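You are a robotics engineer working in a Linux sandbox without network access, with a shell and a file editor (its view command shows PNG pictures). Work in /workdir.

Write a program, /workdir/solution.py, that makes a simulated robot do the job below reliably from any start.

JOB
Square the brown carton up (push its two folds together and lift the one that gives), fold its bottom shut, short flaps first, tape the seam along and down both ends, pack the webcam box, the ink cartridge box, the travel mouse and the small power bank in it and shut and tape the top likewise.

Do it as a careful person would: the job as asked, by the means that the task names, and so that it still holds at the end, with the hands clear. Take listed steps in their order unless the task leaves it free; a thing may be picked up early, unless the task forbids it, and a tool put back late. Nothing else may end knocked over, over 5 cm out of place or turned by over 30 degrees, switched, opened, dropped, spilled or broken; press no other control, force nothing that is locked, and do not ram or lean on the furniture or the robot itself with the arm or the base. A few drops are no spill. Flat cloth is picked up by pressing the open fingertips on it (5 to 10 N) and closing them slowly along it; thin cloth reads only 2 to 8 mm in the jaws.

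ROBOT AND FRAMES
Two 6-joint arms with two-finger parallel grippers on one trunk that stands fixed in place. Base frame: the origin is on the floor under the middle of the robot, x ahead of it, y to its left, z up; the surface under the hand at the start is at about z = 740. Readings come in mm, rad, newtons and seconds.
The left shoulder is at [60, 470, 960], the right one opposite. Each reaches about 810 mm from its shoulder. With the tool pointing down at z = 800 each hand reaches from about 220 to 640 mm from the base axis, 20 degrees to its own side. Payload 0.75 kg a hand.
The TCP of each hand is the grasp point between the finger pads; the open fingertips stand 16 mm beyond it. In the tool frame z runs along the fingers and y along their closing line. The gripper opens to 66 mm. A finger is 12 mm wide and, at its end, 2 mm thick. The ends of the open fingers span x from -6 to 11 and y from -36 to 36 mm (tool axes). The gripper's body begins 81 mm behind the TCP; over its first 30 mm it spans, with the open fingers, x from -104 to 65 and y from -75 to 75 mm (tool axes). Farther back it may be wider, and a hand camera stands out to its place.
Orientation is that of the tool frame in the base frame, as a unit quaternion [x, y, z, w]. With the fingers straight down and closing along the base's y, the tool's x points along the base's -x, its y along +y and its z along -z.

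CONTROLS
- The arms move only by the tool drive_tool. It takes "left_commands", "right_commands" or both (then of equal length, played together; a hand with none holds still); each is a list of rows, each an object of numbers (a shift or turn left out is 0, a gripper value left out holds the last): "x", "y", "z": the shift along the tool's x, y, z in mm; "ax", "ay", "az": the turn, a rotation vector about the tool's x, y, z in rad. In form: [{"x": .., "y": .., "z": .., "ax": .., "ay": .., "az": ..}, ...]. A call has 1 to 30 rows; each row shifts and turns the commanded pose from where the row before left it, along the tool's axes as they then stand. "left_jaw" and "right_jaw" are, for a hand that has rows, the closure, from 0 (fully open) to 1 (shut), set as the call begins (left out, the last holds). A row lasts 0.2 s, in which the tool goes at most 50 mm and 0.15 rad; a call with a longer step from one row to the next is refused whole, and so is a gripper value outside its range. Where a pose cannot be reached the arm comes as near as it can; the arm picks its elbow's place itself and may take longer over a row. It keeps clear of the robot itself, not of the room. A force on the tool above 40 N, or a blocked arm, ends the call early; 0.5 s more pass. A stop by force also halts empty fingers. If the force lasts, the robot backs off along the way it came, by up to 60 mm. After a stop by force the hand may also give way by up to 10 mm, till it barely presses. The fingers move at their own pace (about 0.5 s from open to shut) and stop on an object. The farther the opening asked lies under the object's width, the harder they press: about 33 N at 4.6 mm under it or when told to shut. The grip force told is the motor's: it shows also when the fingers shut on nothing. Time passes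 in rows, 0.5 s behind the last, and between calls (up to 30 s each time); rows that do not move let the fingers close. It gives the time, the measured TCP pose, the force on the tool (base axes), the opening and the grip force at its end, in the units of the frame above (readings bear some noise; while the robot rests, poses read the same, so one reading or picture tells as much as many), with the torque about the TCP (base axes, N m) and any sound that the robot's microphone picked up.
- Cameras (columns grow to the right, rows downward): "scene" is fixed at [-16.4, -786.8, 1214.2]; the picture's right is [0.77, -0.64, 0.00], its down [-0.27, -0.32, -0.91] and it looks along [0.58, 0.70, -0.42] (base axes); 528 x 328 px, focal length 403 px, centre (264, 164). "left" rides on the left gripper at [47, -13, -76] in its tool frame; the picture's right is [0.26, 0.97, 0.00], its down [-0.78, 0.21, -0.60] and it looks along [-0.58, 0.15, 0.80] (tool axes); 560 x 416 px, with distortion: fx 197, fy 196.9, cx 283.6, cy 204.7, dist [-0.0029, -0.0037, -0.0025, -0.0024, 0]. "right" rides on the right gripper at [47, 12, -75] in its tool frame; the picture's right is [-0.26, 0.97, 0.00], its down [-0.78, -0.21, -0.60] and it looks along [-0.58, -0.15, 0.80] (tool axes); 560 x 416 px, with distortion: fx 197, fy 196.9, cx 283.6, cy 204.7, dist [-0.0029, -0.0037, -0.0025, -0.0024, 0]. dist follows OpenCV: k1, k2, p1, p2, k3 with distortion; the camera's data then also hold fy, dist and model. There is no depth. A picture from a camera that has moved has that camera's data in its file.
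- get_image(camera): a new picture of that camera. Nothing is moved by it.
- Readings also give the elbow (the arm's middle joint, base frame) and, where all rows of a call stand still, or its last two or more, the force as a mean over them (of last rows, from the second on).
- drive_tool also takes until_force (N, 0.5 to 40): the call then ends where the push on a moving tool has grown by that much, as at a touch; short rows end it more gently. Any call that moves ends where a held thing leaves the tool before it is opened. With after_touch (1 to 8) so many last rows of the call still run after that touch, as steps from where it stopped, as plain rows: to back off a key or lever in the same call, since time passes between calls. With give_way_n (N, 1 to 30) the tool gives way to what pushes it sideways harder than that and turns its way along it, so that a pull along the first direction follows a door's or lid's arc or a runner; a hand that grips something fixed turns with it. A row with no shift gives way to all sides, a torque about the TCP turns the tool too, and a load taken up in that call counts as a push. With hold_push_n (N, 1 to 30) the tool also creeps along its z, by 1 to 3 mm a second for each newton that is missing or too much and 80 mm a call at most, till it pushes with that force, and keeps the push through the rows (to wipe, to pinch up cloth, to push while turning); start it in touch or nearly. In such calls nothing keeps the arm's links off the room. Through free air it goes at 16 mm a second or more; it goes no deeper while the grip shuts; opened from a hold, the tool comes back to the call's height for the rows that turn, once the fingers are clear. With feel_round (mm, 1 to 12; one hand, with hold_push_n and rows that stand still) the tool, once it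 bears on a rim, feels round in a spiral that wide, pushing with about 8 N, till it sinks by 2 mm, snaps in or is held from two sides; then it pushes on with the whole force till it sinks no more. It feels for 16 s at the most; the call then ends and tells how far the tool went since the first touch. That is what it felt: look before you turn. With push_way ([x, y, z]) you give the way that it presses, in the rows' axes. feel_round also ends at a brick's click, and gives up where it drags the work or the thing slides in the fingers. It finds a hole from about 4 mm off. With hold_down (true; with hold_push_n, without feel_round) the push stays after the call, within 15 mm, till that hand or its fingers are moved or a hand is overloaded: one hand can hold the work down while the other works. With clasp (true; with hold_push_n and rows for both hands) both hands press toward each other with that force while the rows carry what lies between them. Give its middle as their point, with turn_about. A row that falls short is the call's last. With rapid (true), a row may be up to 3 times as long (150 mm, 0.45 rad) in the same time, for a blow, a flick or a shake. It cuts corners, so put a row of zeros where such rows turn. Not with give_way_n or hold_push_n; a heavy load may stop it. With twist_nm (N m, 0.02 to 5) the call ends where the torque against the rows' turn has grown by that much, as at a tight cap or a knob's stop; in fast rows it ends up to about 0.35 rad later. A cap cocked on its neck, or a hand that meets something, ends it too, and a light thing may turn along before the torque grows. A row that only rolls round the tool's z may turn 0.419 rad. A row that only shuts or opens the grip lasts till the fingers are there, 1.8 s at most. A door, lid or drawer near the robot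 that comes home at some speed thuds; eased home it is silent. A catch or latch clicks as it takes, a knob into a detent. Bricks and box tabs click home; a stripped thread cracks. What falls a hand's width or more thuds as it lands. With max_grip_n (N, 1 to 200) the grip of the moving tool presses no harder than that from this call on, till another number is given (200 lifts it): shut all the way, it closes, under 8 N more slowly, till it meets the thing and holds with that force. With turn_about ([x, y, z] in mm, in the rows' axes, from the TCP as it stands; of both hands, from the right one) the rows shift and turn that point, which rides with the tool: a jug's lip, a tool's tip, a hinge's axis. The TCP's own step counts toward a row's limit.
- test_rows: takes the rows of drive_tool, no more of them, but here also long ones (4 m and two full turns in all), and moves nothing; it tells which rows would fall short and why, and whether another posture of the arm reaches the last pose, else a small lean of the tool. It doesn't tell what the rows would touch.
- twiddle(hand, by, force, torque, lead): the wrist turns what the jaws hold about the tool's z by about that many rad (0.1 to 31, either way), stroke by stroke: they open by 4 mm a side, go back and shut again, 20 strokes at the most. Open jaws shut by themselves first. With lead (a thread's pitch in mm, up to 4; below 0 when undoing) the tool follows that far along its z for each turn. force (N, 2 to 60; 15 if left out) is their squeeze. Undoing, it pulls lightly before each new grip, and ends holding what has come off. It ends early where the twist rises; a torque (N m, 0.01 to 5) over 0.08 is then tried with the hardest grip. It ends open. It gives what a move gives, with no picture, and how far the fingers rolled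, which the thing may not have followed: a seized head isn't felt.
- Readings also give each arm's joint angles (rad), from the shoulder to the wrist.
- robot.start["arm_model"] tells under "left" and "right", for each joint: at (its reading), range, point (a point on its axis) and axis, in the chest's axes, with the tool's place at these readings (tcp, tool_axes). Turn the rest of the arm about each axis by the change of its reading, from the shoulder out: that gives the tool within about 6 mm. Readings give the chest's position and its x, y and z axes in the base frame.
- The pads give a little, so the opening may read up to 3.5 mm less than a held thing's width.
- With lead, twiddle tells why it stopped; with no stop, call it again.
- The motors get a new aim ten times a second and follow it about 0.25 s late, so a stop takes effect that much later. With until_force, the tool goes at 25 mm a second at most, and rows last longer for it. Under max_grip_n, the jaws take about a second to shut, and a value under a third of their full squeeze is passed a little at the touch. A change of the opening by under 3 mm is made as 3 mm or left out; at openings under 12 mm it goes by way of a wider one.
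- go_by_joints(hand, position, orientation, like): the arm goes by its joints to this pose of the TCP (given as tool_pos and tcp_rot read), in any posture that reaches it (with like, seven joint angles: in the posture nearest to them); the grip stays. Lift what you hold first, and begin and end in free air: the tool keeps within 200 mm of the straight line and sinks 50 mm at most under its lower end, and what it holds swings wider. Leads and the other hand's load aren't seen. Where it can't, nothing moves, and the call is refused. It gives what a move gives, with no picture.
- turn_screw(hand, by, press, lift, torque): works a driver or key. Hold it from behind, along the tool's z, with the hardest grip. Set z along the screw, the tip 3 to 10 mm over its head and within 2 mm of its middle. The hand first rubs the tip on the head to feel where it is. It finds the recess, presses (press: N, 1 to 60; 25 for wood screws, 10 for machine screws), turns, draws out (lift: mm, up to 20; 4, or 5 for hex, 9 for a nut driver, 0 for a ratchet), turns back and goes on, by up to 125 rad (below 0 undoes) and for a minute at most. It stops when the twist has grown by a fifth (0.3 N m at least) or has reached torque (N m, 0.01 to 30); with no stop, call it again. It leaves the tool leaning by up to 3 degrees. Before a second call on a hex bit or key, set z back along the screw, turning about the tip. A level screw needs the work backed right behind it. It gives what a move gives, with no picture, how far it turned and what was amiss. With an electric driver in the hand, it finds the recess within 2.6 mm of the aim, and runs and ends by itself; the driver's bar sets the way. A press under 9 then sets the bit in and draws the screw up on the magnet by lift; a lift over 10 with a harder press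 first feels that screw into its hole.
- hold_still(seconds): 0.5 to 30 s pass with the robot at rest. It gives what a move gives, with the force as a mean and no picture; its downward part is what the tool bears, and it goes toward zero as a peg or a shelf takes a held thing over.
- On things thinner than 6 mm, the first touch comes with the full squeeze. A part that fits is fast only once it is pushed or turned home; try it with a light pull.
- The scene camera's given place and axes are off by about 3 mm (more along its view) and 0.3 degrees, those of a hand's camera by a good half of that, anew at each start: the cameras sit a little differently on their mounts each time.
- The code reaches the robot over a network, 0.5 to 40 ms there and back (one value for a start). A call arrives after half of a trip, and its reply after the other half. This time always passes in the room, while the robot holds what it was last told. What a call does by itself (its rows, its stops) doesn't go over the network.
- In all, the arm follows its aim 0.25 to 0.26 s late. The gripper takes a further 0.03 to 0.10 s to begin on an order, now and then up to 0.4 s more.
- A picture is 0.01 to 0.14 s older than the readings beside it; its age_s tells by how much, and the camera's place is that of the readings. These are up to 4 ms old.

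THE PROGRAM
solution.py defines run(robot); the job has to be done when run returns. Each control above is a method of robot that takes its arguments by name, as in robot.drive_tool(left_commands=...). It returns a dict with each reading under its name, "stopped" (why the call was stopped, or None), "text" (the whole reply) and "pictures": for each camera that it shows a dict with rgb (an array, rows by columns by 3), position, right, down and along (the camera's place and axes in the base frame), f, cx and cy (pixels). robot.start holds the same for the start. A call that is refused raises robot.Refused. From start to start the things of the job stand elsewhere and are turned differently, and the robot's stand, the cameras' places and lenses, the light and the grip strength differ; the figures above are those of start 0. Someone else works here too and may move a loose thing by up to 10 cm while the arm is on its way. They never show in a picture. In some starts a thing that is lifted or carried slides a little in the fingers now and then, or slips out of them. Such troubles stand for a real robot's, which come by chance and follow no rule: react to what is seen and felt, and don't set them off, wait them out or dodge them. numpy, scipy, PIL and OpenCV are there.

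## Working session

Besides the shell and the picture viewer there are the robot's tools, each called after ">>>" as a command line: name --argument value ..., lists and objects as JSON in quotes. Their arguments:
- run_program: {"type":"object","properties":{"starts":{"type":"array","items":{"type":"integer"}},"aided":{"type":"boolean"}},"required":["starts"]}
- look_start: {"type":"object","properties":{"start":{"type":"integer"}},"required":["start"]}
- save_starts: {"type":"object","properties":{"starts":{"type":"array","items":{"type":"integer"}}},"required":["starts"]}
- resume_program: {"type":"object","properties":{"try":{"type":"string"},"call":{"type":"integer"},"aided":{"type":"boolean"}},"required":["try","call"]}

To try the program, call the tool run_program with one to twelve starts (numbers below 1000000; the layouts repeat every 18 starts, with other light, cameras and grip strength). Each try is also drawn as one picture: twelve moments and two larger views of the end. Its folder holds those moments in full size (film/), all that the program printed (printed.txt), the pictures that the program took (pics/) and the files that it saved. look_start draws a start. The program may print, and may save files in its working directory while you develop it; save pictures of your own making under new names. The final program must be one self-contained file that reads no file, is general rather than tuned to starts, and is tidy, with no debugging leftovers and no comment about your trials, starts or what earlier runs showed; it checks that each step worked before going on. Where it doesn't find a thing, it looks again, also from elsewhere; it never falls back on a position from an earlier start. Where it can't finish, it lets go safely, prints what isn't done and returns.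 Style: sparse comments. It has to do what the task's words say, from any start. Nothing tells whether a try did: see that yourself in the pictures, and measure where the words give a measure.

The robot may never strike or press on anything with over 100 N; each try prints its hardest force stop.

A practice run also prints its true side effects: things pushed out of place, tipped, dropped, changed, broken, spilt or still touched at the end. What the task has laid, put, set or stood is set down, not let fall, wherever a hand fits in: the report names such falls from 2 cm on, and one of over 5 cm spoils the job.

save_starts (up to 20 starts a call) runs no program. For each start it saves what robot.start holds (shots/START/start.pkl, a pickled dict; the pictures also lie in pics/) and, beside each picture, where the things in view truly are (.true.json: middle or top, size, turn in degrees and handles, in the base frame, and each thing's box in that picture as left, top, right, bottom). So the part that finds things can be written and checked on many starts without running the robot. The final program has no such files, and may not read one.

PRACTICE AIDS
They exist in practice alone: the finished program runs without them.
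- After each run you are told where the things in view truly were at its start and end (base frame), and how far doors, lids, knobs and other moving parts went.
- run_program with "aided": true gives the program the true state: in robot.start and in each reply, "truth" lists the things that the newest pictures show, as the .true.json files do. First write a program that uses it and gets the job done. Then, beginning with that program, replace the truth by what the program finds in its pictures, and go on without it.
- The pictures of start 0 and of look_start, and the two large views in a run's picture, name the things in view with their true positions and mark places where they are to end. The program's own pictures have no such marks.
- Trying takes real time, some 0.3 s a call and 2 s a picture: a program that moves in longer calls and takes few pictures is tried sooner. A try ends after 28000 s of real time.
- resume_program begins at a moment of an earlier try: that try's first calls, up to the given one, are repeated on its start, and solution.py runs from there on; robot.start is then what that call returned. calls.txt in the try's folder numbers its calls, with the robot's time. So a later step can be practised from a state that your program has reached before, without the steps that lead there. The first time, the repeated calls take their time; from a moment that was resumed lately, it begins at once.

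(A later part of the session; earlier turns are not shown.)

```bash
cd /workdir; wc -l src/*.py; cat src/p1_geometry.py src/p2_body.py
```

```text
    4 src/build.py
  128 src/dev.py
    3 src/e.py
    8 src/mk.py
  212 src/p1_geometry.py
  148 src/p2_body.py
  141 src/p3_views.py
  347 src/p4_shapes.py
  748 src/p5_steps.py
   13 src/p6_job.py
   35 src/x1.py
 1787 total
"""Makes up a flat carton, tapes its bottom, packs four things into it and tapes its top."""
from dataclasses import dataclass, replace
from itertools import combinations, product

import cv2
import numpy as np
from scipy.spatial import ConvexHull
from scipy.spatial.transform import Rotation

EX, EY, EZ = np.eye(3)
HANDS = ('left', 'right')
TABLE = 740.0


class Setback(Exception):
    """A step went wrong and may be tried again."""


class GiveUp(Exception):
    """The job cannot go on."""


# ---------------------------------------------------------------- geometry
# Lengths are mm and angles degrees. A pose is a pair (position, rotation matrix).

def vec(*values):
    return np.array(values, float)


def norm(v):
    return float(np.linalg.norm(v))


def unit(v):
    return v / (np.linalg.norm(v, axis=-1, keepdims=True) + 1e-12)


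def sin(angle):
    return np.sin(np.radians(angle))


def cos(angle):
    return np.cos(np.radians(angle))


def wrap(angle, period=360):
    return (angle + period / 2) % period - period / 2


def heading(v):
    return float(np.degrees(np.arctan2(v[1], v[0])))


def toward(azimuth):
    return vec(cos(azimuth), sin(azimuth), 0)


def rot(axis, angle=1.0):
    return cv2.Rodrigues(np.radians(np.asarray(axis, float) * angle))[0]


def turn_between(a, b):
    return np.degrees(Rotation.from_matrix(b @ a.T).as_rotvec())


def blend(a, b, share):
    return a[0] + share * (b[0] - a[0]), rot(turn_between(a[1], b[1]), share) @ a[1]


def moved(pose, shift):
    return pose[0] + shift, pose[1]


def placed(points, pose):
    return pose[0] + points @ pose[1].T


def joined(outer, inner):
    return placed(inner[0], outer), outer[1] @ inner[1]


def inverse(pose):
    return -pose[0] @ pose[1], pose[1].T


def frame(z, y):
    z = unit(z)
    y = unit(y - z * (y @ z))
    return np.c_[np.cross(y, z), y, z]


def tool(azimuth, lean=0, roll=0):
    """Fingers leaning from straight down toward the azimuth."""
    return rot(EZ, azimuth) @ rot(EY, 180 - lean) @ rot(EZ, roll)


TIP, FRONT_OF_TIP, BACK_OF_TIP = (3, 0, 16), (-4, 0, 16), (9, 0, 16)


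def on(point, rotation, spot=TIP):
    """The pose that brings a spot of the tool to the point."""
    return point - rotation @ vec(*spot), rotation


def corners(xs, ys, zs):
    return np.array(list(product(xs, ys, zs)), float)


def hand_parts(opening):
    """The gripper as convex lumps in the tool frame."""
    gap = opening / 2
    fingers = [np.r_[corners((-4, 10), (gap, gap + 2), (16,)), corners((-26, 26), (gap, gap + 26), (-43, -72))]
               * (1, side, 1) for side in (1, -1)]
    return fingers + [corners((-30, 30), (-75, 75), (-72, -98)), corners((40, 62), (-22, 22), (-72, -95)),
                      corners((-118, -70), (-21, 21), (-100, -143)), corners((-35, 35), (-35, 35), (-98, -220))]


HAND_POINTS = vec(*(a + share * (b - a) for part in hand_parts(66) for a, b in combinations(part, 2)
                    for share in (0, 0.33, 0.67, 1)))


def room(points, blocks):
    """How far the points keep from blocks, each a pose and half sizes."""
    return min([(np.abs(placed(points, inverse(pose))) - half).max(axis=1).min() for pose, half in blocks] + [999])


class Arm:
    LOW = vec(-172, -100, 30, -172, 4, -172)
    HIGH = vec(172, 68, 170, 172, 124, 172)
    STIFFNESS = vec(66, 280, 280, 70, 200, 10)
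    UPPER, LOWER, HAND, CRANK = 305.9, 300.0, 200.0, 11.23

    def __init__(self, name):
        self.side = 1 if name == 'left' else -1
        self.shoulder = vec(60, 470 * self.side, 960)
        self.offsets = np.zeros(6)
        self.mount = np.zeros(6)

    def chain(self, q):
        """Joint axes, points on them and the tool's pose."""
        upper = rot(EZ, -self.side * q[0])
        lower = upper @ rot(EY, q[1] + q[2])
        rolled = lower @ rot(EZ, -self.side * q[3])
        hand = rolled @ rot(EY, q[4]) @ rot(EZ, -self.side * q[5])
        elbow = self.shoulder + self.UPPER * upper @ rot(EY, q[1] + self.CRANK)[:, 2]
        wrist = elbow + self.LOWER * lower[:, 2]
        axes = [-self.side * EZ, upper[:, 1], upper[:, 1], -self.side * lower[:, 2], rolled[:, 1],
                -self.side * hand[:, 2]]
        points = [self.shoulder, self.shoulder, elbow, wrist, wrist, wrist]
        return np.array(axes), np.array(points), (wrist + self.HAND * hand[:, 2], hand)

    def pose(self, q):
        return self.chain(q)[2]

    def stretch(self, pose):
        return norm(pose[0] - self.HAND * pose[1][:, 2] - self.shoulder)

    def solve(self, pose):
        wrist = pose[0] - self.HAND * pose[1][:, 2] - self.shoulder
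        bend = np.arccos(np.clip((wrist @ wrist - self.UPPER ** 2 - self.LOWER ** 2)
                                 / (2 * self.UPPER * self.LOWER), -1, 1))
        slope = (np.arctan2(norm(wrist[:2]), wrist[2])
                 - np.arctan2(self.LOWER * np.sin(bend), self.UPPER + self.LOWER * np.cos(bend)))
        slope, bend = np.degrees([slope, bend])
        m = (rot(EZ, heading(wrist)) @ rot(EY, slope + bend)).T @ pose[1]
        return vec(-self.side * heading(wrist), slope - self.CRANK, bend + self.CRANK,
                   -self.side * heading(m[:, 2]), np.degrees(np.arccos(np.clip(m[2, 2], -1, 1))),
                   -self.side * heading((-m[2, 0], m[2, 1])))

    def allows(self, q):
        return bool((q > self.LOW).all() and (q < self.HIGH).all())

    def within_reach(self, pose):
        """The pose, drawn in a little if the arm would be overstretched."""
        for _ in range(20):
            q = self.solve(pose)
            if q[1] < self.HIGH[1] - 1 and q[2] > self.LOW[2] + 2:
                break
            pose = moved(pose, 2 * unit(self.shoulder - pose[0] + self.HAND * pose[1][:, 2]))
        return pose

    def ease(self, pose):
        """Above zero where the arm holds the pose well clear of its limits."""
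        q = self.solve(pose)
        return min(575 - self.stretch(pose), 3 * (64 - q[1]), 2 * (160 - q[2]), 2 * (160 - abs(q[3])), 3 * (q[4] - 15),
                   2 * (162 - abs(q[5])))

    def radial(self, point):
        return heading(point - self.shoulder)

    def touching(self, point):
        """Shut fingers on a point, as upright as the reach lets them be."""
        return max((on(point, tool(self.radial(point), lean), BACK_OF_TIP) for lean in range(15, 51, 5)),
                   key=lambda pose: min(15, self.ease(pose)))

    def gaze(self, target, distance, lean, azimuth=None):
        """The pose in which the hand's camera sees the target past the fingers."""
        azimuth = self.radial(target) if azimuth is None else azimuth
        return on(target - distance * tool(azimuth, lean + 7)[:, 2], tool(azimuth, lean), (47, -13 * self.side, -76))

    def carry(self, pose, q, change):
        """Where something fixed to the tool gets to when the joints change."""
        before, after = self.pose(q), self.pose(q + change)
        turn = after[1] @ before[1].T
        return after[0] + turn @ (pose[0] - before[0]), turn @ pose[1]

    def bearing(self, pose, force, point):
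        """The command under which the soft arm, held at the pose, pushes on the point with the force."""
        q = self.solve(pose)
        axes, points, _ = self.chain(q)
        torques = np.cross(axes, point - points) @ force / 1000
        return self.carry(pose, q, np.degrees(torques / self.STIFFNESS))


# ---------------------------------------------------------------- moving

class Body:
    """Drives the arms to true poses and takes pictures."""

    SAG = vec(0, 0, 5)

    def __init__(self, robot):
        self.robot = robot
        self.reply = robot.start
        self.arms = {hand: Arm(hand) for hand in HANDS}
        self.scene_mount = np.zeros(6)
        self.gains = {camera: np.ones(3) for camera in HANDS + ('scene',)}
        self.aim = {hand: self.reading(hand) for hand in HANDS}
        self.goal = dict(self.aim)
        self.bias = {hand: (np.zeros(3), np.zeros(3)) for hand in HANDS}
        self.load = {hand: np.zeros((0, 3)) for hand in HANDS}
        self.obstacles = []
        self.heard = ''

    def reading(self, hand):
        return vec(*self.reply[hand + '_tool_pos']), Rotation.from_quat(self.reply[hand + '_tcp_rot']).as_matrix()

    def joints(self, hand):
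        return np.degrees(self.reply[hand + '_joint angles'])[[0, 1, 3, 4, 5, 6]]

    def opening(self, hand):
        return self.reply[hand + '_opening']

    def pose(self, hand):
        arm = self.arms[hand]
        return arm.carry(self.reading(hand), self.joints(hand), arm.offsets)

    def command_for(self, hand, pose):
        arm = self.arms[hand]
        position, rotation = arm.carry(pose, arm.solve(pose), -arm.offsets)
        return arm.within_reach((position + self.bias[hand][0], rot(self.bias[hand][1]) @ rotation))

    def play(self, tracks, rest=0, **options):
        """Sends the hands along lists of commanded poses, one row for each."""
        rows = {}
        for hand, track in tracks.items():
            steps = [np.r_[a[1].T @ (b[0] - a[0]), np.radians(a[1].T @ turn_between(a[1], b[1]))]
                     for a, b in zip([self.aim[hand]] + track, track)] + [np.zeros(6)] * rest
            rows[hand] = [dict(zip(('x', 'y', 'z', 'ax', 'ay', 'az'), map(float, step))) for step in steps]
        for first in range(0, max(map(len, rows.values())), 30):
            self.reply = self.robot.drive_tool(**{hand + '_commands': rows[hand][first:first + 30] for hand in rows},
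                                               **options)
            self.heard += ' '.join(line for line in self.reply['text'].splitlines() if 'heard' in line)
            if self.reply['stopped'] or 'out of reach' in self.reply['text']:
                for hand in tracks:
                    self.aim[hand], self.goal[hand] = self.reading(hand), self.pose(hand)
                raise Setback(self.reply['stopped'] or 'a pose was out of reach')
        for hand, track in tracks.items():
            self.aim[hand] = track[-1] if track else self.aim[hand]

    def go(self, step=30, rest=0, **ways):
        """Moves hands along straight lines through poses; further arguments go to the drive."""
        paths = {hand: ways.pop(hand) for hand in HANDS if hand in ways}
        paths = {hand: path if isinstance(path, list) else [path] for hand, path in paths.items()}
        tracks = {hand: [self.aim[hand]] for hand in paths}
        for poses in zip(*paths.values()):
            legs = {hand: (tracks[hand][-1], self.command_for(hand, pose)) for hand, pose in zip(paths, poses)}
            count = max(max(norm(b[0] - a[0]) / step, norm(turn_between(a[1], b[1])) / 7) for a, b in legs.values())
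            done = 0
            while done < 0.9999:
                share = min(1 / np.ceil(count + 1e-6), 1 - done)
                for _ in range(4):
                    ahead = {hand: blend(*legs[hand], done + share) for hand in legs}
                    swing = max(np.abs(wrap(self.arms[hand].solve(ahead[hand])
                                            - self.arms[hand].solve(tracks[hand][-1]))).max() for hand in legs)
                    if swing < 11:
                        break
                    share /= 2
                else:
                    share *= 2
                done += share
                for hand in legs:
                    tracks[hand].append(ahead[hand])
        self.play({hand: track[1:] for hand, track in tracks.items()}, rest, **ways)
        self.goal.update({hand: path[-1] for hand, path in paths.items()})

    def settle(self, *hands, within=2.5):
        """Takes up what the soft joints leave of the way."""
        for _ in range(2):
            off = []
            for hand in hands:
                (position, rotation), goal = self.pose(hand), self.goal[hand]
                if within < norm(goal[0] - position) < 45:
                    shift, turn = self.bias[hand]
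                    self.bias[hand] = shift + goal[0] - position, turn + turn_between(rotation, goal[1])
                    off.append(hand)
            if off:
                self.go(rest=1, **{hand: self.goal[hand] for hand in off})

    def lift(self, height, *hands):
        self.go(step=25, **{hand: moved(self.pose(hand), height * EZ) for hand in hands})

    def clearance(self, hand, pose):
        points = placed(np.r_[HAND_POINTS, self.load[hand]], pose)
        return min(points[:, 2].min() - TABLE - 55, room(points, self.obstacles))

    def swing(self, hand, pose):
        """A way by the joints, arched as far as it takes to keep clear."""
        arm = self.arms[hand]
        start, end = arm.solve(self.aim[hand]), arm.solve(self.command_for(hand, pose))
        if not arm.allows(end):
            raise Setback('a pose is out of reach')
        shares = np.linspace(0, 1, 25)[:, None]
        needed = min(35, *(self.clearance(hand, arm.pose(q)) - 2 for q in (start, end)))
        best = None
        for arch in (0, 6, 12, 20, 30):
            way = start + shares * (end - start) - arch * np.sin(np.pi * shares) ** 0.7 * vec(0, 1, 0, 0, 0, 0)
            gap = min(self.clearance(hand, arm.pose(q)) for q in way)
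            if best is None or gap > best[0]:
                best = gap, way
            if gap >= needed:
                break
        return best[1]

    def travel(self, step=38, rest=2, **ways):
        """Takes hands through free air to poses."""
        poses = {hand: ways.pop(hand) for hand in HANDS if hand in ways}
        routes, count = {}, 1
        for hand, pose in poses.items():
            self.bias[hand] = self.SAG, np.zeros(3)
            way = self.swing(hand, pose)
            stops = [self.arms[hand].pose(q) for q in way]
            costs = np.cumsum([0] + [max(norm(b[0] - a[0]) / step, norm(turn_between(a[1], b[1])) / 7.5,
                                         np.abs(change).max() / 10, 1e-6)
                                     for a, b, change in zip(stops, stops[1:], np.diff(way, axis=0))])
            routes[hand] = way, costs / costs[-1]
            count = max(count, int(costs[-1]) + 2)
        shares = np.linspace(0, 1, count + 1)[1:]
        self.play({hand: [self.arms[hand].pose(vec(*(np.interp(share, costs, joint) for joint in way.T)))
                          for share in shares] for hand, (way, costs) in routes.items()}, rest, **ways)
        self.goal.update(poses)

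    def grip(self, hand, width, force=200):
        self.play({hand: []}, 6 if width == 0 else 3, max_grip_n=force, **{hand + '_jaw': 1 - width / 66})

    def wait(self, seconds):
        self.reply = self.robot.hold_still(seconds=seconds)

    def look(self, *cameras):
        return [View(self, camera, self.robot.get_image(camera=camera)['pictures'][camera]) for camera in cameras]
```

```bash
cd /workdir; sed -n 1,400p src/p5_steps.py
```

```text
# ---------------------------------------------------------------- the steps

SURVEY = ((300, 400, 1120, -45, 45, 0), (330, 470, 1100, 0, 14, 0), (300, 190, 1100, -5, 24, 0),
          (400, 260, 1100, -20, 8, 75), (420, 150, 1050, -40, 20, 0), (420, 200, 1070, -55, 22, -75),
          (480, 380, 1080, -90, 35, 0), (330, 300, 1100, -15, 8, 0), (400, 260, 1020, -35, 48, 0))
CAMERAS = HANDS + ('scene',)
WORK_YAW = {False: -21, True: -30}


class Workplace:
    """Knows where things are and looks for them."""

    def __init__(self, robot):
        self.body = Body(robot)
        self.left, self.right = self.body.arms.values()
        self.plan = Plan()
        self.carton = self.gun = self.station = self.bare = self.wooden = None
        self.items = {}

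    def survey(self):
        views = self.body.look('scene')
        for x, y, z, azimuth, lean, roll in SURVEY:
            self.body.travel(left=(vec(x, y, z), tool(azimuth, lean, roll)), left_jaw=0, right_jaw=0,
                             right=(vec(x, -y - 50, z), tool(-azimuth, lean, -roll)))
            views += self.body.look(*HANDS)
        views += self.body.look('scene')
        calibrate(self.body, views)
        self.take_stock(views)

    def take_stock(self, views):
        balance(self.body, views)
        front, left, self.bare = map_table(views, self.plan)
        self.wooden = (self.plan.points[..., 0] > front) & (self.plan.points[..., 1] < left)
        self.station = vec(max(375, front + 100), -30, TABLE)
        self.items = {item.name: find_item(views, item, self.plan, self.wooden) for item in ITEMS}
        self.carton, self.gun = find_flat_carton(views), find_gun(views, self.plan)
        if any(thing is None for thing in [self.carton, self.gun, *self.items.values()]):
            raise Setback('not all things are found')
        for item in self.items.values():
            self.bare |= self.wooden & (np.linalg.norm(self.plan.points - item.pose[0], axis=2) < 80)

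    def travel(self, **ways):
        self.body.obstacles = [self.carton.block()]
        self.body.travel(**ways)

    def watch(self, *hands):
        """Takes hands back to where they see the carton, and gives all cameras' views."""
        self.travel(**{hand: self.body.arms[hand].gaze(self.carton.pose[0], 430, 35) for hand in hands},
                    **{hand + '_jaw': 0 for hand in hands})
        return self.body.look(*CAMERAS)

    def locate(self, views, *guesses, shift=35, turn=14):
        """Takes the guess at the carton's state that the views bear out best."""
        for widening in (1, 3):
            found = [guess.fitted(views, widening * shift, widening * turn) for guess in guesses or [self.carton]]
            carton, quality = max(found, key=lambda result: result[0].evidence(views))
            if quality > 0.27:
                self.carton = carton
                return carton
        raise Setback('the carton is not as expected')

    def see_shear(self, views, shears):
        for _ in range(2):
            self.locate(views, max((self.carton.sheared(shear) for shear in shears), key=lambda guess: support(
                views, guess.shape(), guess.pose, np.outer(range(-30, 31, 6), np.r_[guess.pose[1][:, 0], 0, 0, 0]),
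                5)[0].max()), shift=30, turn=8)
            shears = [shear for shear in self.carton.shear + np.arange(-9, 10, 3) if shear > 1]
        return self.carton.shear

    def see_flaps(self, views, indices, angles=range(-10, 131, 7)):
        self.locate(views)
        self.carton = self.carton.with_flaps_seen(views, indices, angles)
        self.locate(views, shift=6, turn=3)
        return min(self.carton.upper[index] for index in indices)

    def see_item(self, name, views, reach):
        item = self.items[name]
        pose, quality = fit(views, item.shape(), item.pose, sliding(20, 15))
        near = (np.linalg.norm(self.plan.points - item.pose[0], axis=2) < reach) & (self.bare | self.wooden)
        seen = replace(item, pose=pose) if quality > 0.5 else find_item(views, item, self.plan, near, 0.42)
        if seen is None and item.colour == 'white':
            seen = find_outline(views, item, self.plan, near)
        self.items[name] = seen or item
        return seen

    def search_item(self, name):
        """Looks for an item from above, then from other sides and farther afield."""
        spot, views = self.items[name].pose[0], []
        for distance, lean, swing, reach in ((280, 12, 0, 140), (330, 15, -45, 180), (420, 25, 0, 450)):
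            poses = [self.left.gaze(spot, distance, lean + more, self.left.radial(spot) + swing)
                     for more in (0, 10, 22, 32)]
            self.travel(left=max(poses, key=lambda pose: min(10, self.left.ease(pose))), left_jaw=0)
            views += self.body.look('left')
            if self.see_item(name, views, reach):
                return self.items[name]
        raise Setback(f'the {name} is not found')


class Handling(Workplace):
    """Moves the things that are to be packed."""

    PACKING_PITCH = 25

    def blocks_but(self, name):
        return [item.block() for item in self.items.values() if item.name != name]

    def raised(self, pose):
        return moved(pose, 115 * EZ - 25 * toward(self.left.radial(pose[0])))

    def grip_merit(self, item, pose, carton=None):
        points = placed(HAND_POINTS, pose)
        return min(self.left.ease(pose), self.left.ease(self.raised(pose)), 4 * room(points, self.blocks_but(item.name)),
                   2 * (room(points, [(carton or self.carton).block()]) - 5), 40)

    def best_grip(self, item, pitches=(10, 0, 25, 38), carton=None):
        grips = [item.grip(pitch, turn) for pitch in pitches for turn in (0, 180)]
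        return max(((self.grip_merit(item, grip, carton), grip) for grip in grips), key=lambda option: option[0])

    def is_parked(self, item, margin=0):
        """Out of the way of the work on the carton, and where it can be taken for packing."""
        outline = placed(corners(*((-size / 2, size / 2) for size in item.size)), item.pose)
        limit = np.interp(np.abs(outline[:, 0] - self.station[0]), (100, 150, 190), (235, 170, 90))
        standing = Carton.standing(self.station + 30 * EY, WORK_YAW[True], True)
        return ((outline[:, 1] > limit + margin).all()
                and self.best_grip(item, [self.PACKING_PITCH], standing)[0] > 3 + margin)

    def parking_for(self, item):
        """Free places for the item, the handiest first."""
        bare = cv2.distanceTransform(self.bare.astype(np.uint8), cv2.DIST_L2, 5) * self.plan.CELL
        spots = self.plan.points[::4, ::4][bare[::4, ::4] > item.size[1] / 2 + 4]
        spots = spots[(spots[:, 1] > 120) & (np.linalg.norm(spots - self.left.shoulder, axis=1) < 700)]
        on_white = spots[:, 1] > self.plan.y[self.wooden.any(axis=0)][-1]
        costs = np.linalg.norm(spots - vec(430, 270, TABLE), axis=1) + 250 * on_white * (item.colour == 'white')
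        for spot in spots[np.argsort(costs)]:
            for yaw in (-90, -65, -40, -115, 0):
                parked = replace(item, pose=(spot, rot(EZ, yaw)))
                ends = placed(corners((-1, -0.5, 0, 0.5, 1), (-1, 0, 1), (0,)) * item.size / 2, parked.pose)
                cells = np.round((ends[:, :2] - (self.plan.x[0], self.plan.y[0])) / self.plan.CELL).astype(int)
                if ((cells < bare.shape).all() and bare[cells[:, 0], cells[:, 1]].min() > 6
                        and room(ends + 10 * EZ, self.blocks_but(item.name)) > 42 and self.is_parked(parked, 13)):
                    yield parked

    def draw_nearer(self, item):
        """Slides an item toward the left arm under a fingertip."""
        way = toward(self.left.radial(item.pose[0]) + 180)
        top = item.pose[0] + item.size[2] * EZ - 0.25 * item.size[1] * way * (not item.rounded)
        hand = 'left' if self.left.ease(self.left.touching(top)) > -12 else 'right'
        arm, length = self.body.arms[hand], np.clip(norm((top - self.left.shoulder)[:2]) - 560, 40, 110)
        if hand == 'right':
            self.travel(left=(vec(330, 400, 1050), tool(-15, 10)))
        self.travel(**{hand: arm.touching(top + 50 * EZ), hand + '_jaw': 1})
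        self.body.go(rest=1, **{hand: arm.touching(top + 15 * EZ)})
        self.body.settle(hand)
        self.body.go(step=10, rest=1, **{hand: [arm.touching(top - 11 * EZ + share * length * way) for share in (0, 0.5, 1)]})
        self.body.lift(70, hand)
        self.items[item.name] = replace(item, pose=moved(item.pose, 0.8 * length * way))
        if hand == 'right':
            self.watch('right')

    def pick(self, name, pitches=(10, 0, 25, 38)):
        """Takes an item up, and gives its pose in the hand."""
        body = self.body
        for _ in range(7):
            item = self.search_item(name)
            merit, grip = self.best_grip(item, pitches)
            if self.left.ease(grip) < 0:
                self.draw_nearer(item)
                continue
            self.travel(left=self.raised(grip))
            above = moved(grip, (item.bite + 24) * EZ)
            body.go(left=above, step=20, rest=1)
            body.settle('left', within=1.5)
            if self.still_there(item, body.look('left')):
                body.go(left=grip, step=14, rest=1)
                body.grip('left', 0, 20)
                if abs(body.opening('left') - item.size[1]) < 7:
                    position, rotation = joined(inverse(body.pose('left')), item.pose)
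                    body.load['left'] = placed(item.shape()[0].points, (position, rotation))
                    body.go(left=[above, self.raised(grip)], step=22)
                    return position * (1, 0, 1), rotation
                body.grip('left', 66)
            body.go(left=[above, self.raised(grip)], step=22)
        raise Setback(f'the {name} could not be gripped')

    def still_there(self, item, views):
        pose, quality = fit(views, item.shape(), item.pose, sliding(12, 8))
        return quality > 0.58 and abs((pose[0] - item.pose[0]) @ item.pose[1][:, 1]) < 7

    def check_held(self, name):
        if self.body.opening('left') < self.items[name].size[1] - 12:
            raise Setback(f'the {name} has slipped out')

    def see_in_hand(self, name, views, held):
        return held

    def park(self, name):
        body = self.body
        held = self.pick(name)
        for parked in self.parking_for(self.items[name]):
            poses = [joined((parked.pose[0], parked.pose[1] @ rot(EZ, turn)), inverse(held)) for turn in (0, 180)]
            pose = max(poses, key=lambda pose: self.grip_merit(parked, pose))
            if self.grip_merit(parked, pose) > 0:
                break
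        else:
            parked, pose = self.items[name], joined(self.items[name].pose, inverse(held))
        self.travel(left=self.raised(pose))
        self.items[name] = parked
        self.check_held(name)
        body.go(left=[moved(pose, 60 * EZ), moved(pose, 25 * EZ)], step=20, rest=1)
        body.settle('left')
        body.go(left=moved(pose, -4 * EZ), step=10, rest=1)
        body.grip('left', 66)
        body.load['left'] = np.zeros((0, 3))
        body.go(left=[moved(pose, 55 * EZ), self.raised(pose)], step=22)

    def clear_table(self):
        self.watch('right')
        for _ in range(2 * len(self.items)):
            astray = [item for item in self.items.values() if not self.is_parked(item)]
            if not astray:
                return
            item = max(astray, key=lambda item: self.best_grip(item)[0] + item.pose[0][1] / 50)
            self.park(item.name)
            self.search_item(item.name)
        raise Setback('the things are still in the way')

    def stow(self, name, x, tilt, floor):
        """Sets an item down in the carton, across it, with the hand tilted away from the nearer end."""
        body = self.body
        carton = self.locate(self.watch('left'))
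        if self.best_grip(self.search_item(name), [self.PACKING_PITCH])[0] < 0:
            self.park(name)
        held = self.pick(name, [self.PACKING_PITCH])
        along, across = carton.pose[1].T[:2]

        def pose(x, y, z, tilt):
            return carton.rim(x, y, z), rot(across, -tilt) @ tool(carton.yaw - 90, self.PACKING_PITCH)

        self.travel(left=pose(0, 150, 190, 10))
        body.go(left=[pose(0, -10, 175, 10), pose(0, -15, 135, 10)], step=25, rest=1)
        self.check_held(name)
        held = self.see_in_hand(name, body.look(*CAMERAS), held)
        down = pose(x, -30, floor - 98 - (tool(0, self.PACKING_PITCH) @ held[0])[2] + 20 * sin(tilt), tilt)
        above = moved(down, (carton.rim(0, 0, 40)[2] - down[0][2]) * (EZ - 0.5 * sin(tilt) * along))
        body.go(left=above, step=15, rest=1)
        body.settle('left')
        body.go(left=down, step=10, rest=1)
        self.check_held(name)
        body.grip('left', min(66, self.items[name].size[1] + 8), 20)
        body.load['left'] = np.zeros((0, 3))
        body.go(left=[above, pose(0, -15, 150, 10)], step=20)
        self.items[name] = replace(self.items[name], pose=(carton.rim(x, -22, floor - 98), rot(EZ, carton.yaw + 90)))

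    def pack(self):
        ink, webcam, mouse, bank = self.items
        for name, x, tilt, base in ((ink, -16, 0, None), (webcam, 48, 14, None), (mouse, 48, 14, webcam),
                                    (bank, -12, 0, ink)):
            if name not in self.packed:
                self.stow(name, x, tilt, self.items[base].size[2] if base else 0)
                self.packed.add(name)


class Shaping(Workplace):
    """Opens the carton up and turns it about."""

    def drag(self, goal):
        """Slides the flat carton along under the fingertips."""
        for attempt in range(6):
            start, turn = self.carton.spot, wrap(-90 - self.carton.yaw)
            if norm(goal - start) < 20 + 4 * attempt and abs(turn) < 4 + 1.5 * attempt:
                return
            turn += np.clip(turn, -4, 4)
            spots, shift = {'left': -85, 'right': 95}, goal - start
            if self.left.ease(self.left.touching(start - 85 * toward(self.carton.yaw))) < 0:
                spots, shift, turn = {'right': 0}, shift * max(0.4, 1 - 60 / norm(shift)), 0

            def poses(share, height):
                along = toward(self.carton.yaw + share ** 2 * turn)
                return {hand: self.body.arms[hand].touching(start + share * shift + x * along + height * EZ)
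                        for hand, x in spots.items()}

            self.travel(**poses(0, 70), **{hand + '_jaw': 1 for hand in spots})
            self.body.go(step=15, rest=1, **poses(0, -4))
            self.body.go(step=15, rest=1, **{hand: [poses(share, -4)[hand] for share in (0.3, 0.55, 0.8, 1)]
                                             for hand in spots})
            self.body.go(**poses(1, 70))
            self.carton = Carton.lying(start + shift, self.carton.yaw + turn, 2)
            self.locate(self.watch(*HANDS), shift=45, turn=16)
        raise Setback('the flat carton does not slide to its place')

    def stop_finger(self, lean, depth=8):
        along = toward(self.carton.yaw)
        return on(self.carton.spot - 122 * along - depth * EZ, tool(self.carton.yaw, lean, -90))

    def pop(self, lean):
        """Pushes the folds together, harder each time, and lifts the right one till it gives."""
        body, flat = self.body, self.carton

        def finger(overlap, height):
            return on(flat.spot + (268 - overlap) * toward(flat.yaw) + height * EZ, tool(flat.yaw + 190, lean),
                      BACK_OF_TIP)

        self.travel(left=moved(self.stop_finger(30), 75 * EZ), right=finger(-12, 65), left_jaw=1, right_jaw=1)
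        body.settle(*HANDS)
        body.go(left=self.stop_finger(30), right=finger(-12, -4), step=15, rest=1)
        for overlap in (26, 34, 42, 52):
            body.go(right=[finger(overlap - 8, 0), finger(overlap - 3, 18), finger(overlap, 33)], step=8, rest=3)
            views = body.look(*CAMERAS)
            self.carton = max((flat.sheared(shear) for shear in range(2, 40, 3)), key=lambda c: c.evidence(views, 3))
            if self.carton.shear > 7:
                return True
            body.go(right=[finger(-5, 30), finger(-10, -4)], step=15)
        body.lift(70, *HANDS)
        self.carton = flat
        return False

    def raise_walls(self):
        """Leads the fold up its arc, then bends the walls past square so that they spring back to it."""
        body, yaw = self.body, self.carton.yaw
        along = toward(yaw)

        def finger(angle, push, down=0):
            wall = cos(angle) * along + sin(angle) * EZ
            point = self.carton.spot + 110 * along + 3 * EZ + (150 - down) * wall
            return on(point - push * unit(220 * along + 150 * wall), tool(yaw + 190, 33), FRONT_OF_TIP)

        def presser(angle, height):
            point = self.carton.spot + (30 + 150 * cos(angle)) * along + (6 + 150 * sin(angle) + height) * EZ
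            return on(point, tool(yaw, 25, -90))

        for angle, push, lean in ((20, 28, 30), (35, 26, 33), (50, 24, 38), (65, 22, 44), (78, 20, 48), (90, 18, 50)):
            if angle > self.carton.shear:
                body.go(left=self.stop_finger(lean, 6), right=finger(angle, push), step=8, rest=1)
        body.go(right=finger(92, 12, 10), step=8, rest=1)
        aside = self.carton.spot - 180 * along
        body.go(left=[on(aside + 40 * EZ, tool(yaw, 45, -90)), on(aside - 20 * along + 200 * EZ, tool(yaw, 30, -90))])
        if self.see_shear(body.look(*CAMERAS), range(2, 100, 7)) < 60:
            raise Setback('the walls have not risen')
        body.go(left=[presser(92, 30), presser(94, -26)], step=14, rest=1)
        body.go(right=finger(87, -60, -40), step=15)
        for angle in (105, 120, 138):
            body.go(left=presser(angle, -24 + 0.35 * (angle - 105)), step=10, rest=1)
        body.wait(1.5)
        body.go(left=[presser(angle, -14) for angle in (120, 105, 90)], step=7, rest=1)
        body.go(left=presser(90, 70))

    def square_up(self):
        for lean in (33, 28, 38, 33, 30, 36):
            if self.see_shear(self.watch(*HANDS), range(2, 115, 7)) > 76:
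                return
            if self.carton.shear < 12:
                self.carton = self.carton.sheared(2)
                self.drag(vec(max(380, self.station[0] - 10), -20, TABLE))
                if not self.pop(lean):
                    continue
            self.raise_walls()
        raise Setback('the carton does not open')

    def stand(self, end):
        """Pinches the topmost flap at one end of the lying carton and sets the carton on its other end."""
        body, lying = self.body, self.carton
        along, outward = lying.pose[1][:, 0], end * lying.pose[1][:, 2]
        hinge = lying.pose[0] + 77 * sin(lying.shear) * EZ + 75 * cos(lying.shear) * along + 50.5 * outward
        standing = Carton.standing(self.station + 15 * end * EY, WORK_YAW[end > 0], taped=end > 0)
        foot = standing.pose[0][2] - TABLE

        def pinch(bend, lean, back=0):
            flap = cos(bend) * outward + sin(bend) * EZ
            fingers = sin(lean) * along - cos(lean) * flap
            return hinge + 50 * flap - back * fingers, frame(fingers, np.cross(along, fingers))

        def carried(share, lift=25, back=0):
            turn = rot(EZ, share ** 1.3 * wrap(standing.yaw - lying.yaw)) @ rot(np.cross(outward, EZ), 90 * share)
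            centre = lying.pose[0] + share * (standing.pose[0] - lying.pose[0]) - 30 * sin(180 * share) * EX
            centre[2] = TABLE + 77 * cos(90 * share) + foot * sin(90 * share) + lift
            position, rotation = pinch(20 - 18 * share, 22 + 10 * share, back)
            return centre + turn @ (position - lying.pose[0]), turn @ rotation

        self.travel(left=pinch(20, 22, 70), left_jaw=0)
        body.settle('left')
        body.go(left=pinch(20, 22), step=18, rest=1)
        body.grip('left', 0)
        body.go(left=[carried(share) for share in (0.15, 0.3, 0.45, 0.6, 0.8, 1)], step=22, rest=2)
        body.settle('left', within=6)
        body.go(left=carried(1, -2), step=8, rest=1)
        body.grip('left', 40)
        body.go(left=carried(1, 0, 90), step=20)
        self.carton = standing

    def tip_over(self):
        """Squeezes the standing carton between the hands and lays it on its long wall."""
        body, start = self.body, self.carton
        goal = self.station + 15 * EX

        def poses(spot, yaw, angle, gap=0, force=0, height=150, lift=0):
            away = toward(yaw - 90)
            normal, up = cos(angle) * away - sin(angle) * EZ, sin(angle) * away + cos(angle) * EZ
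            point = spot + (76.5 - 1.5 * min(angle, 60)) * away + height * up + lift * EZ
```

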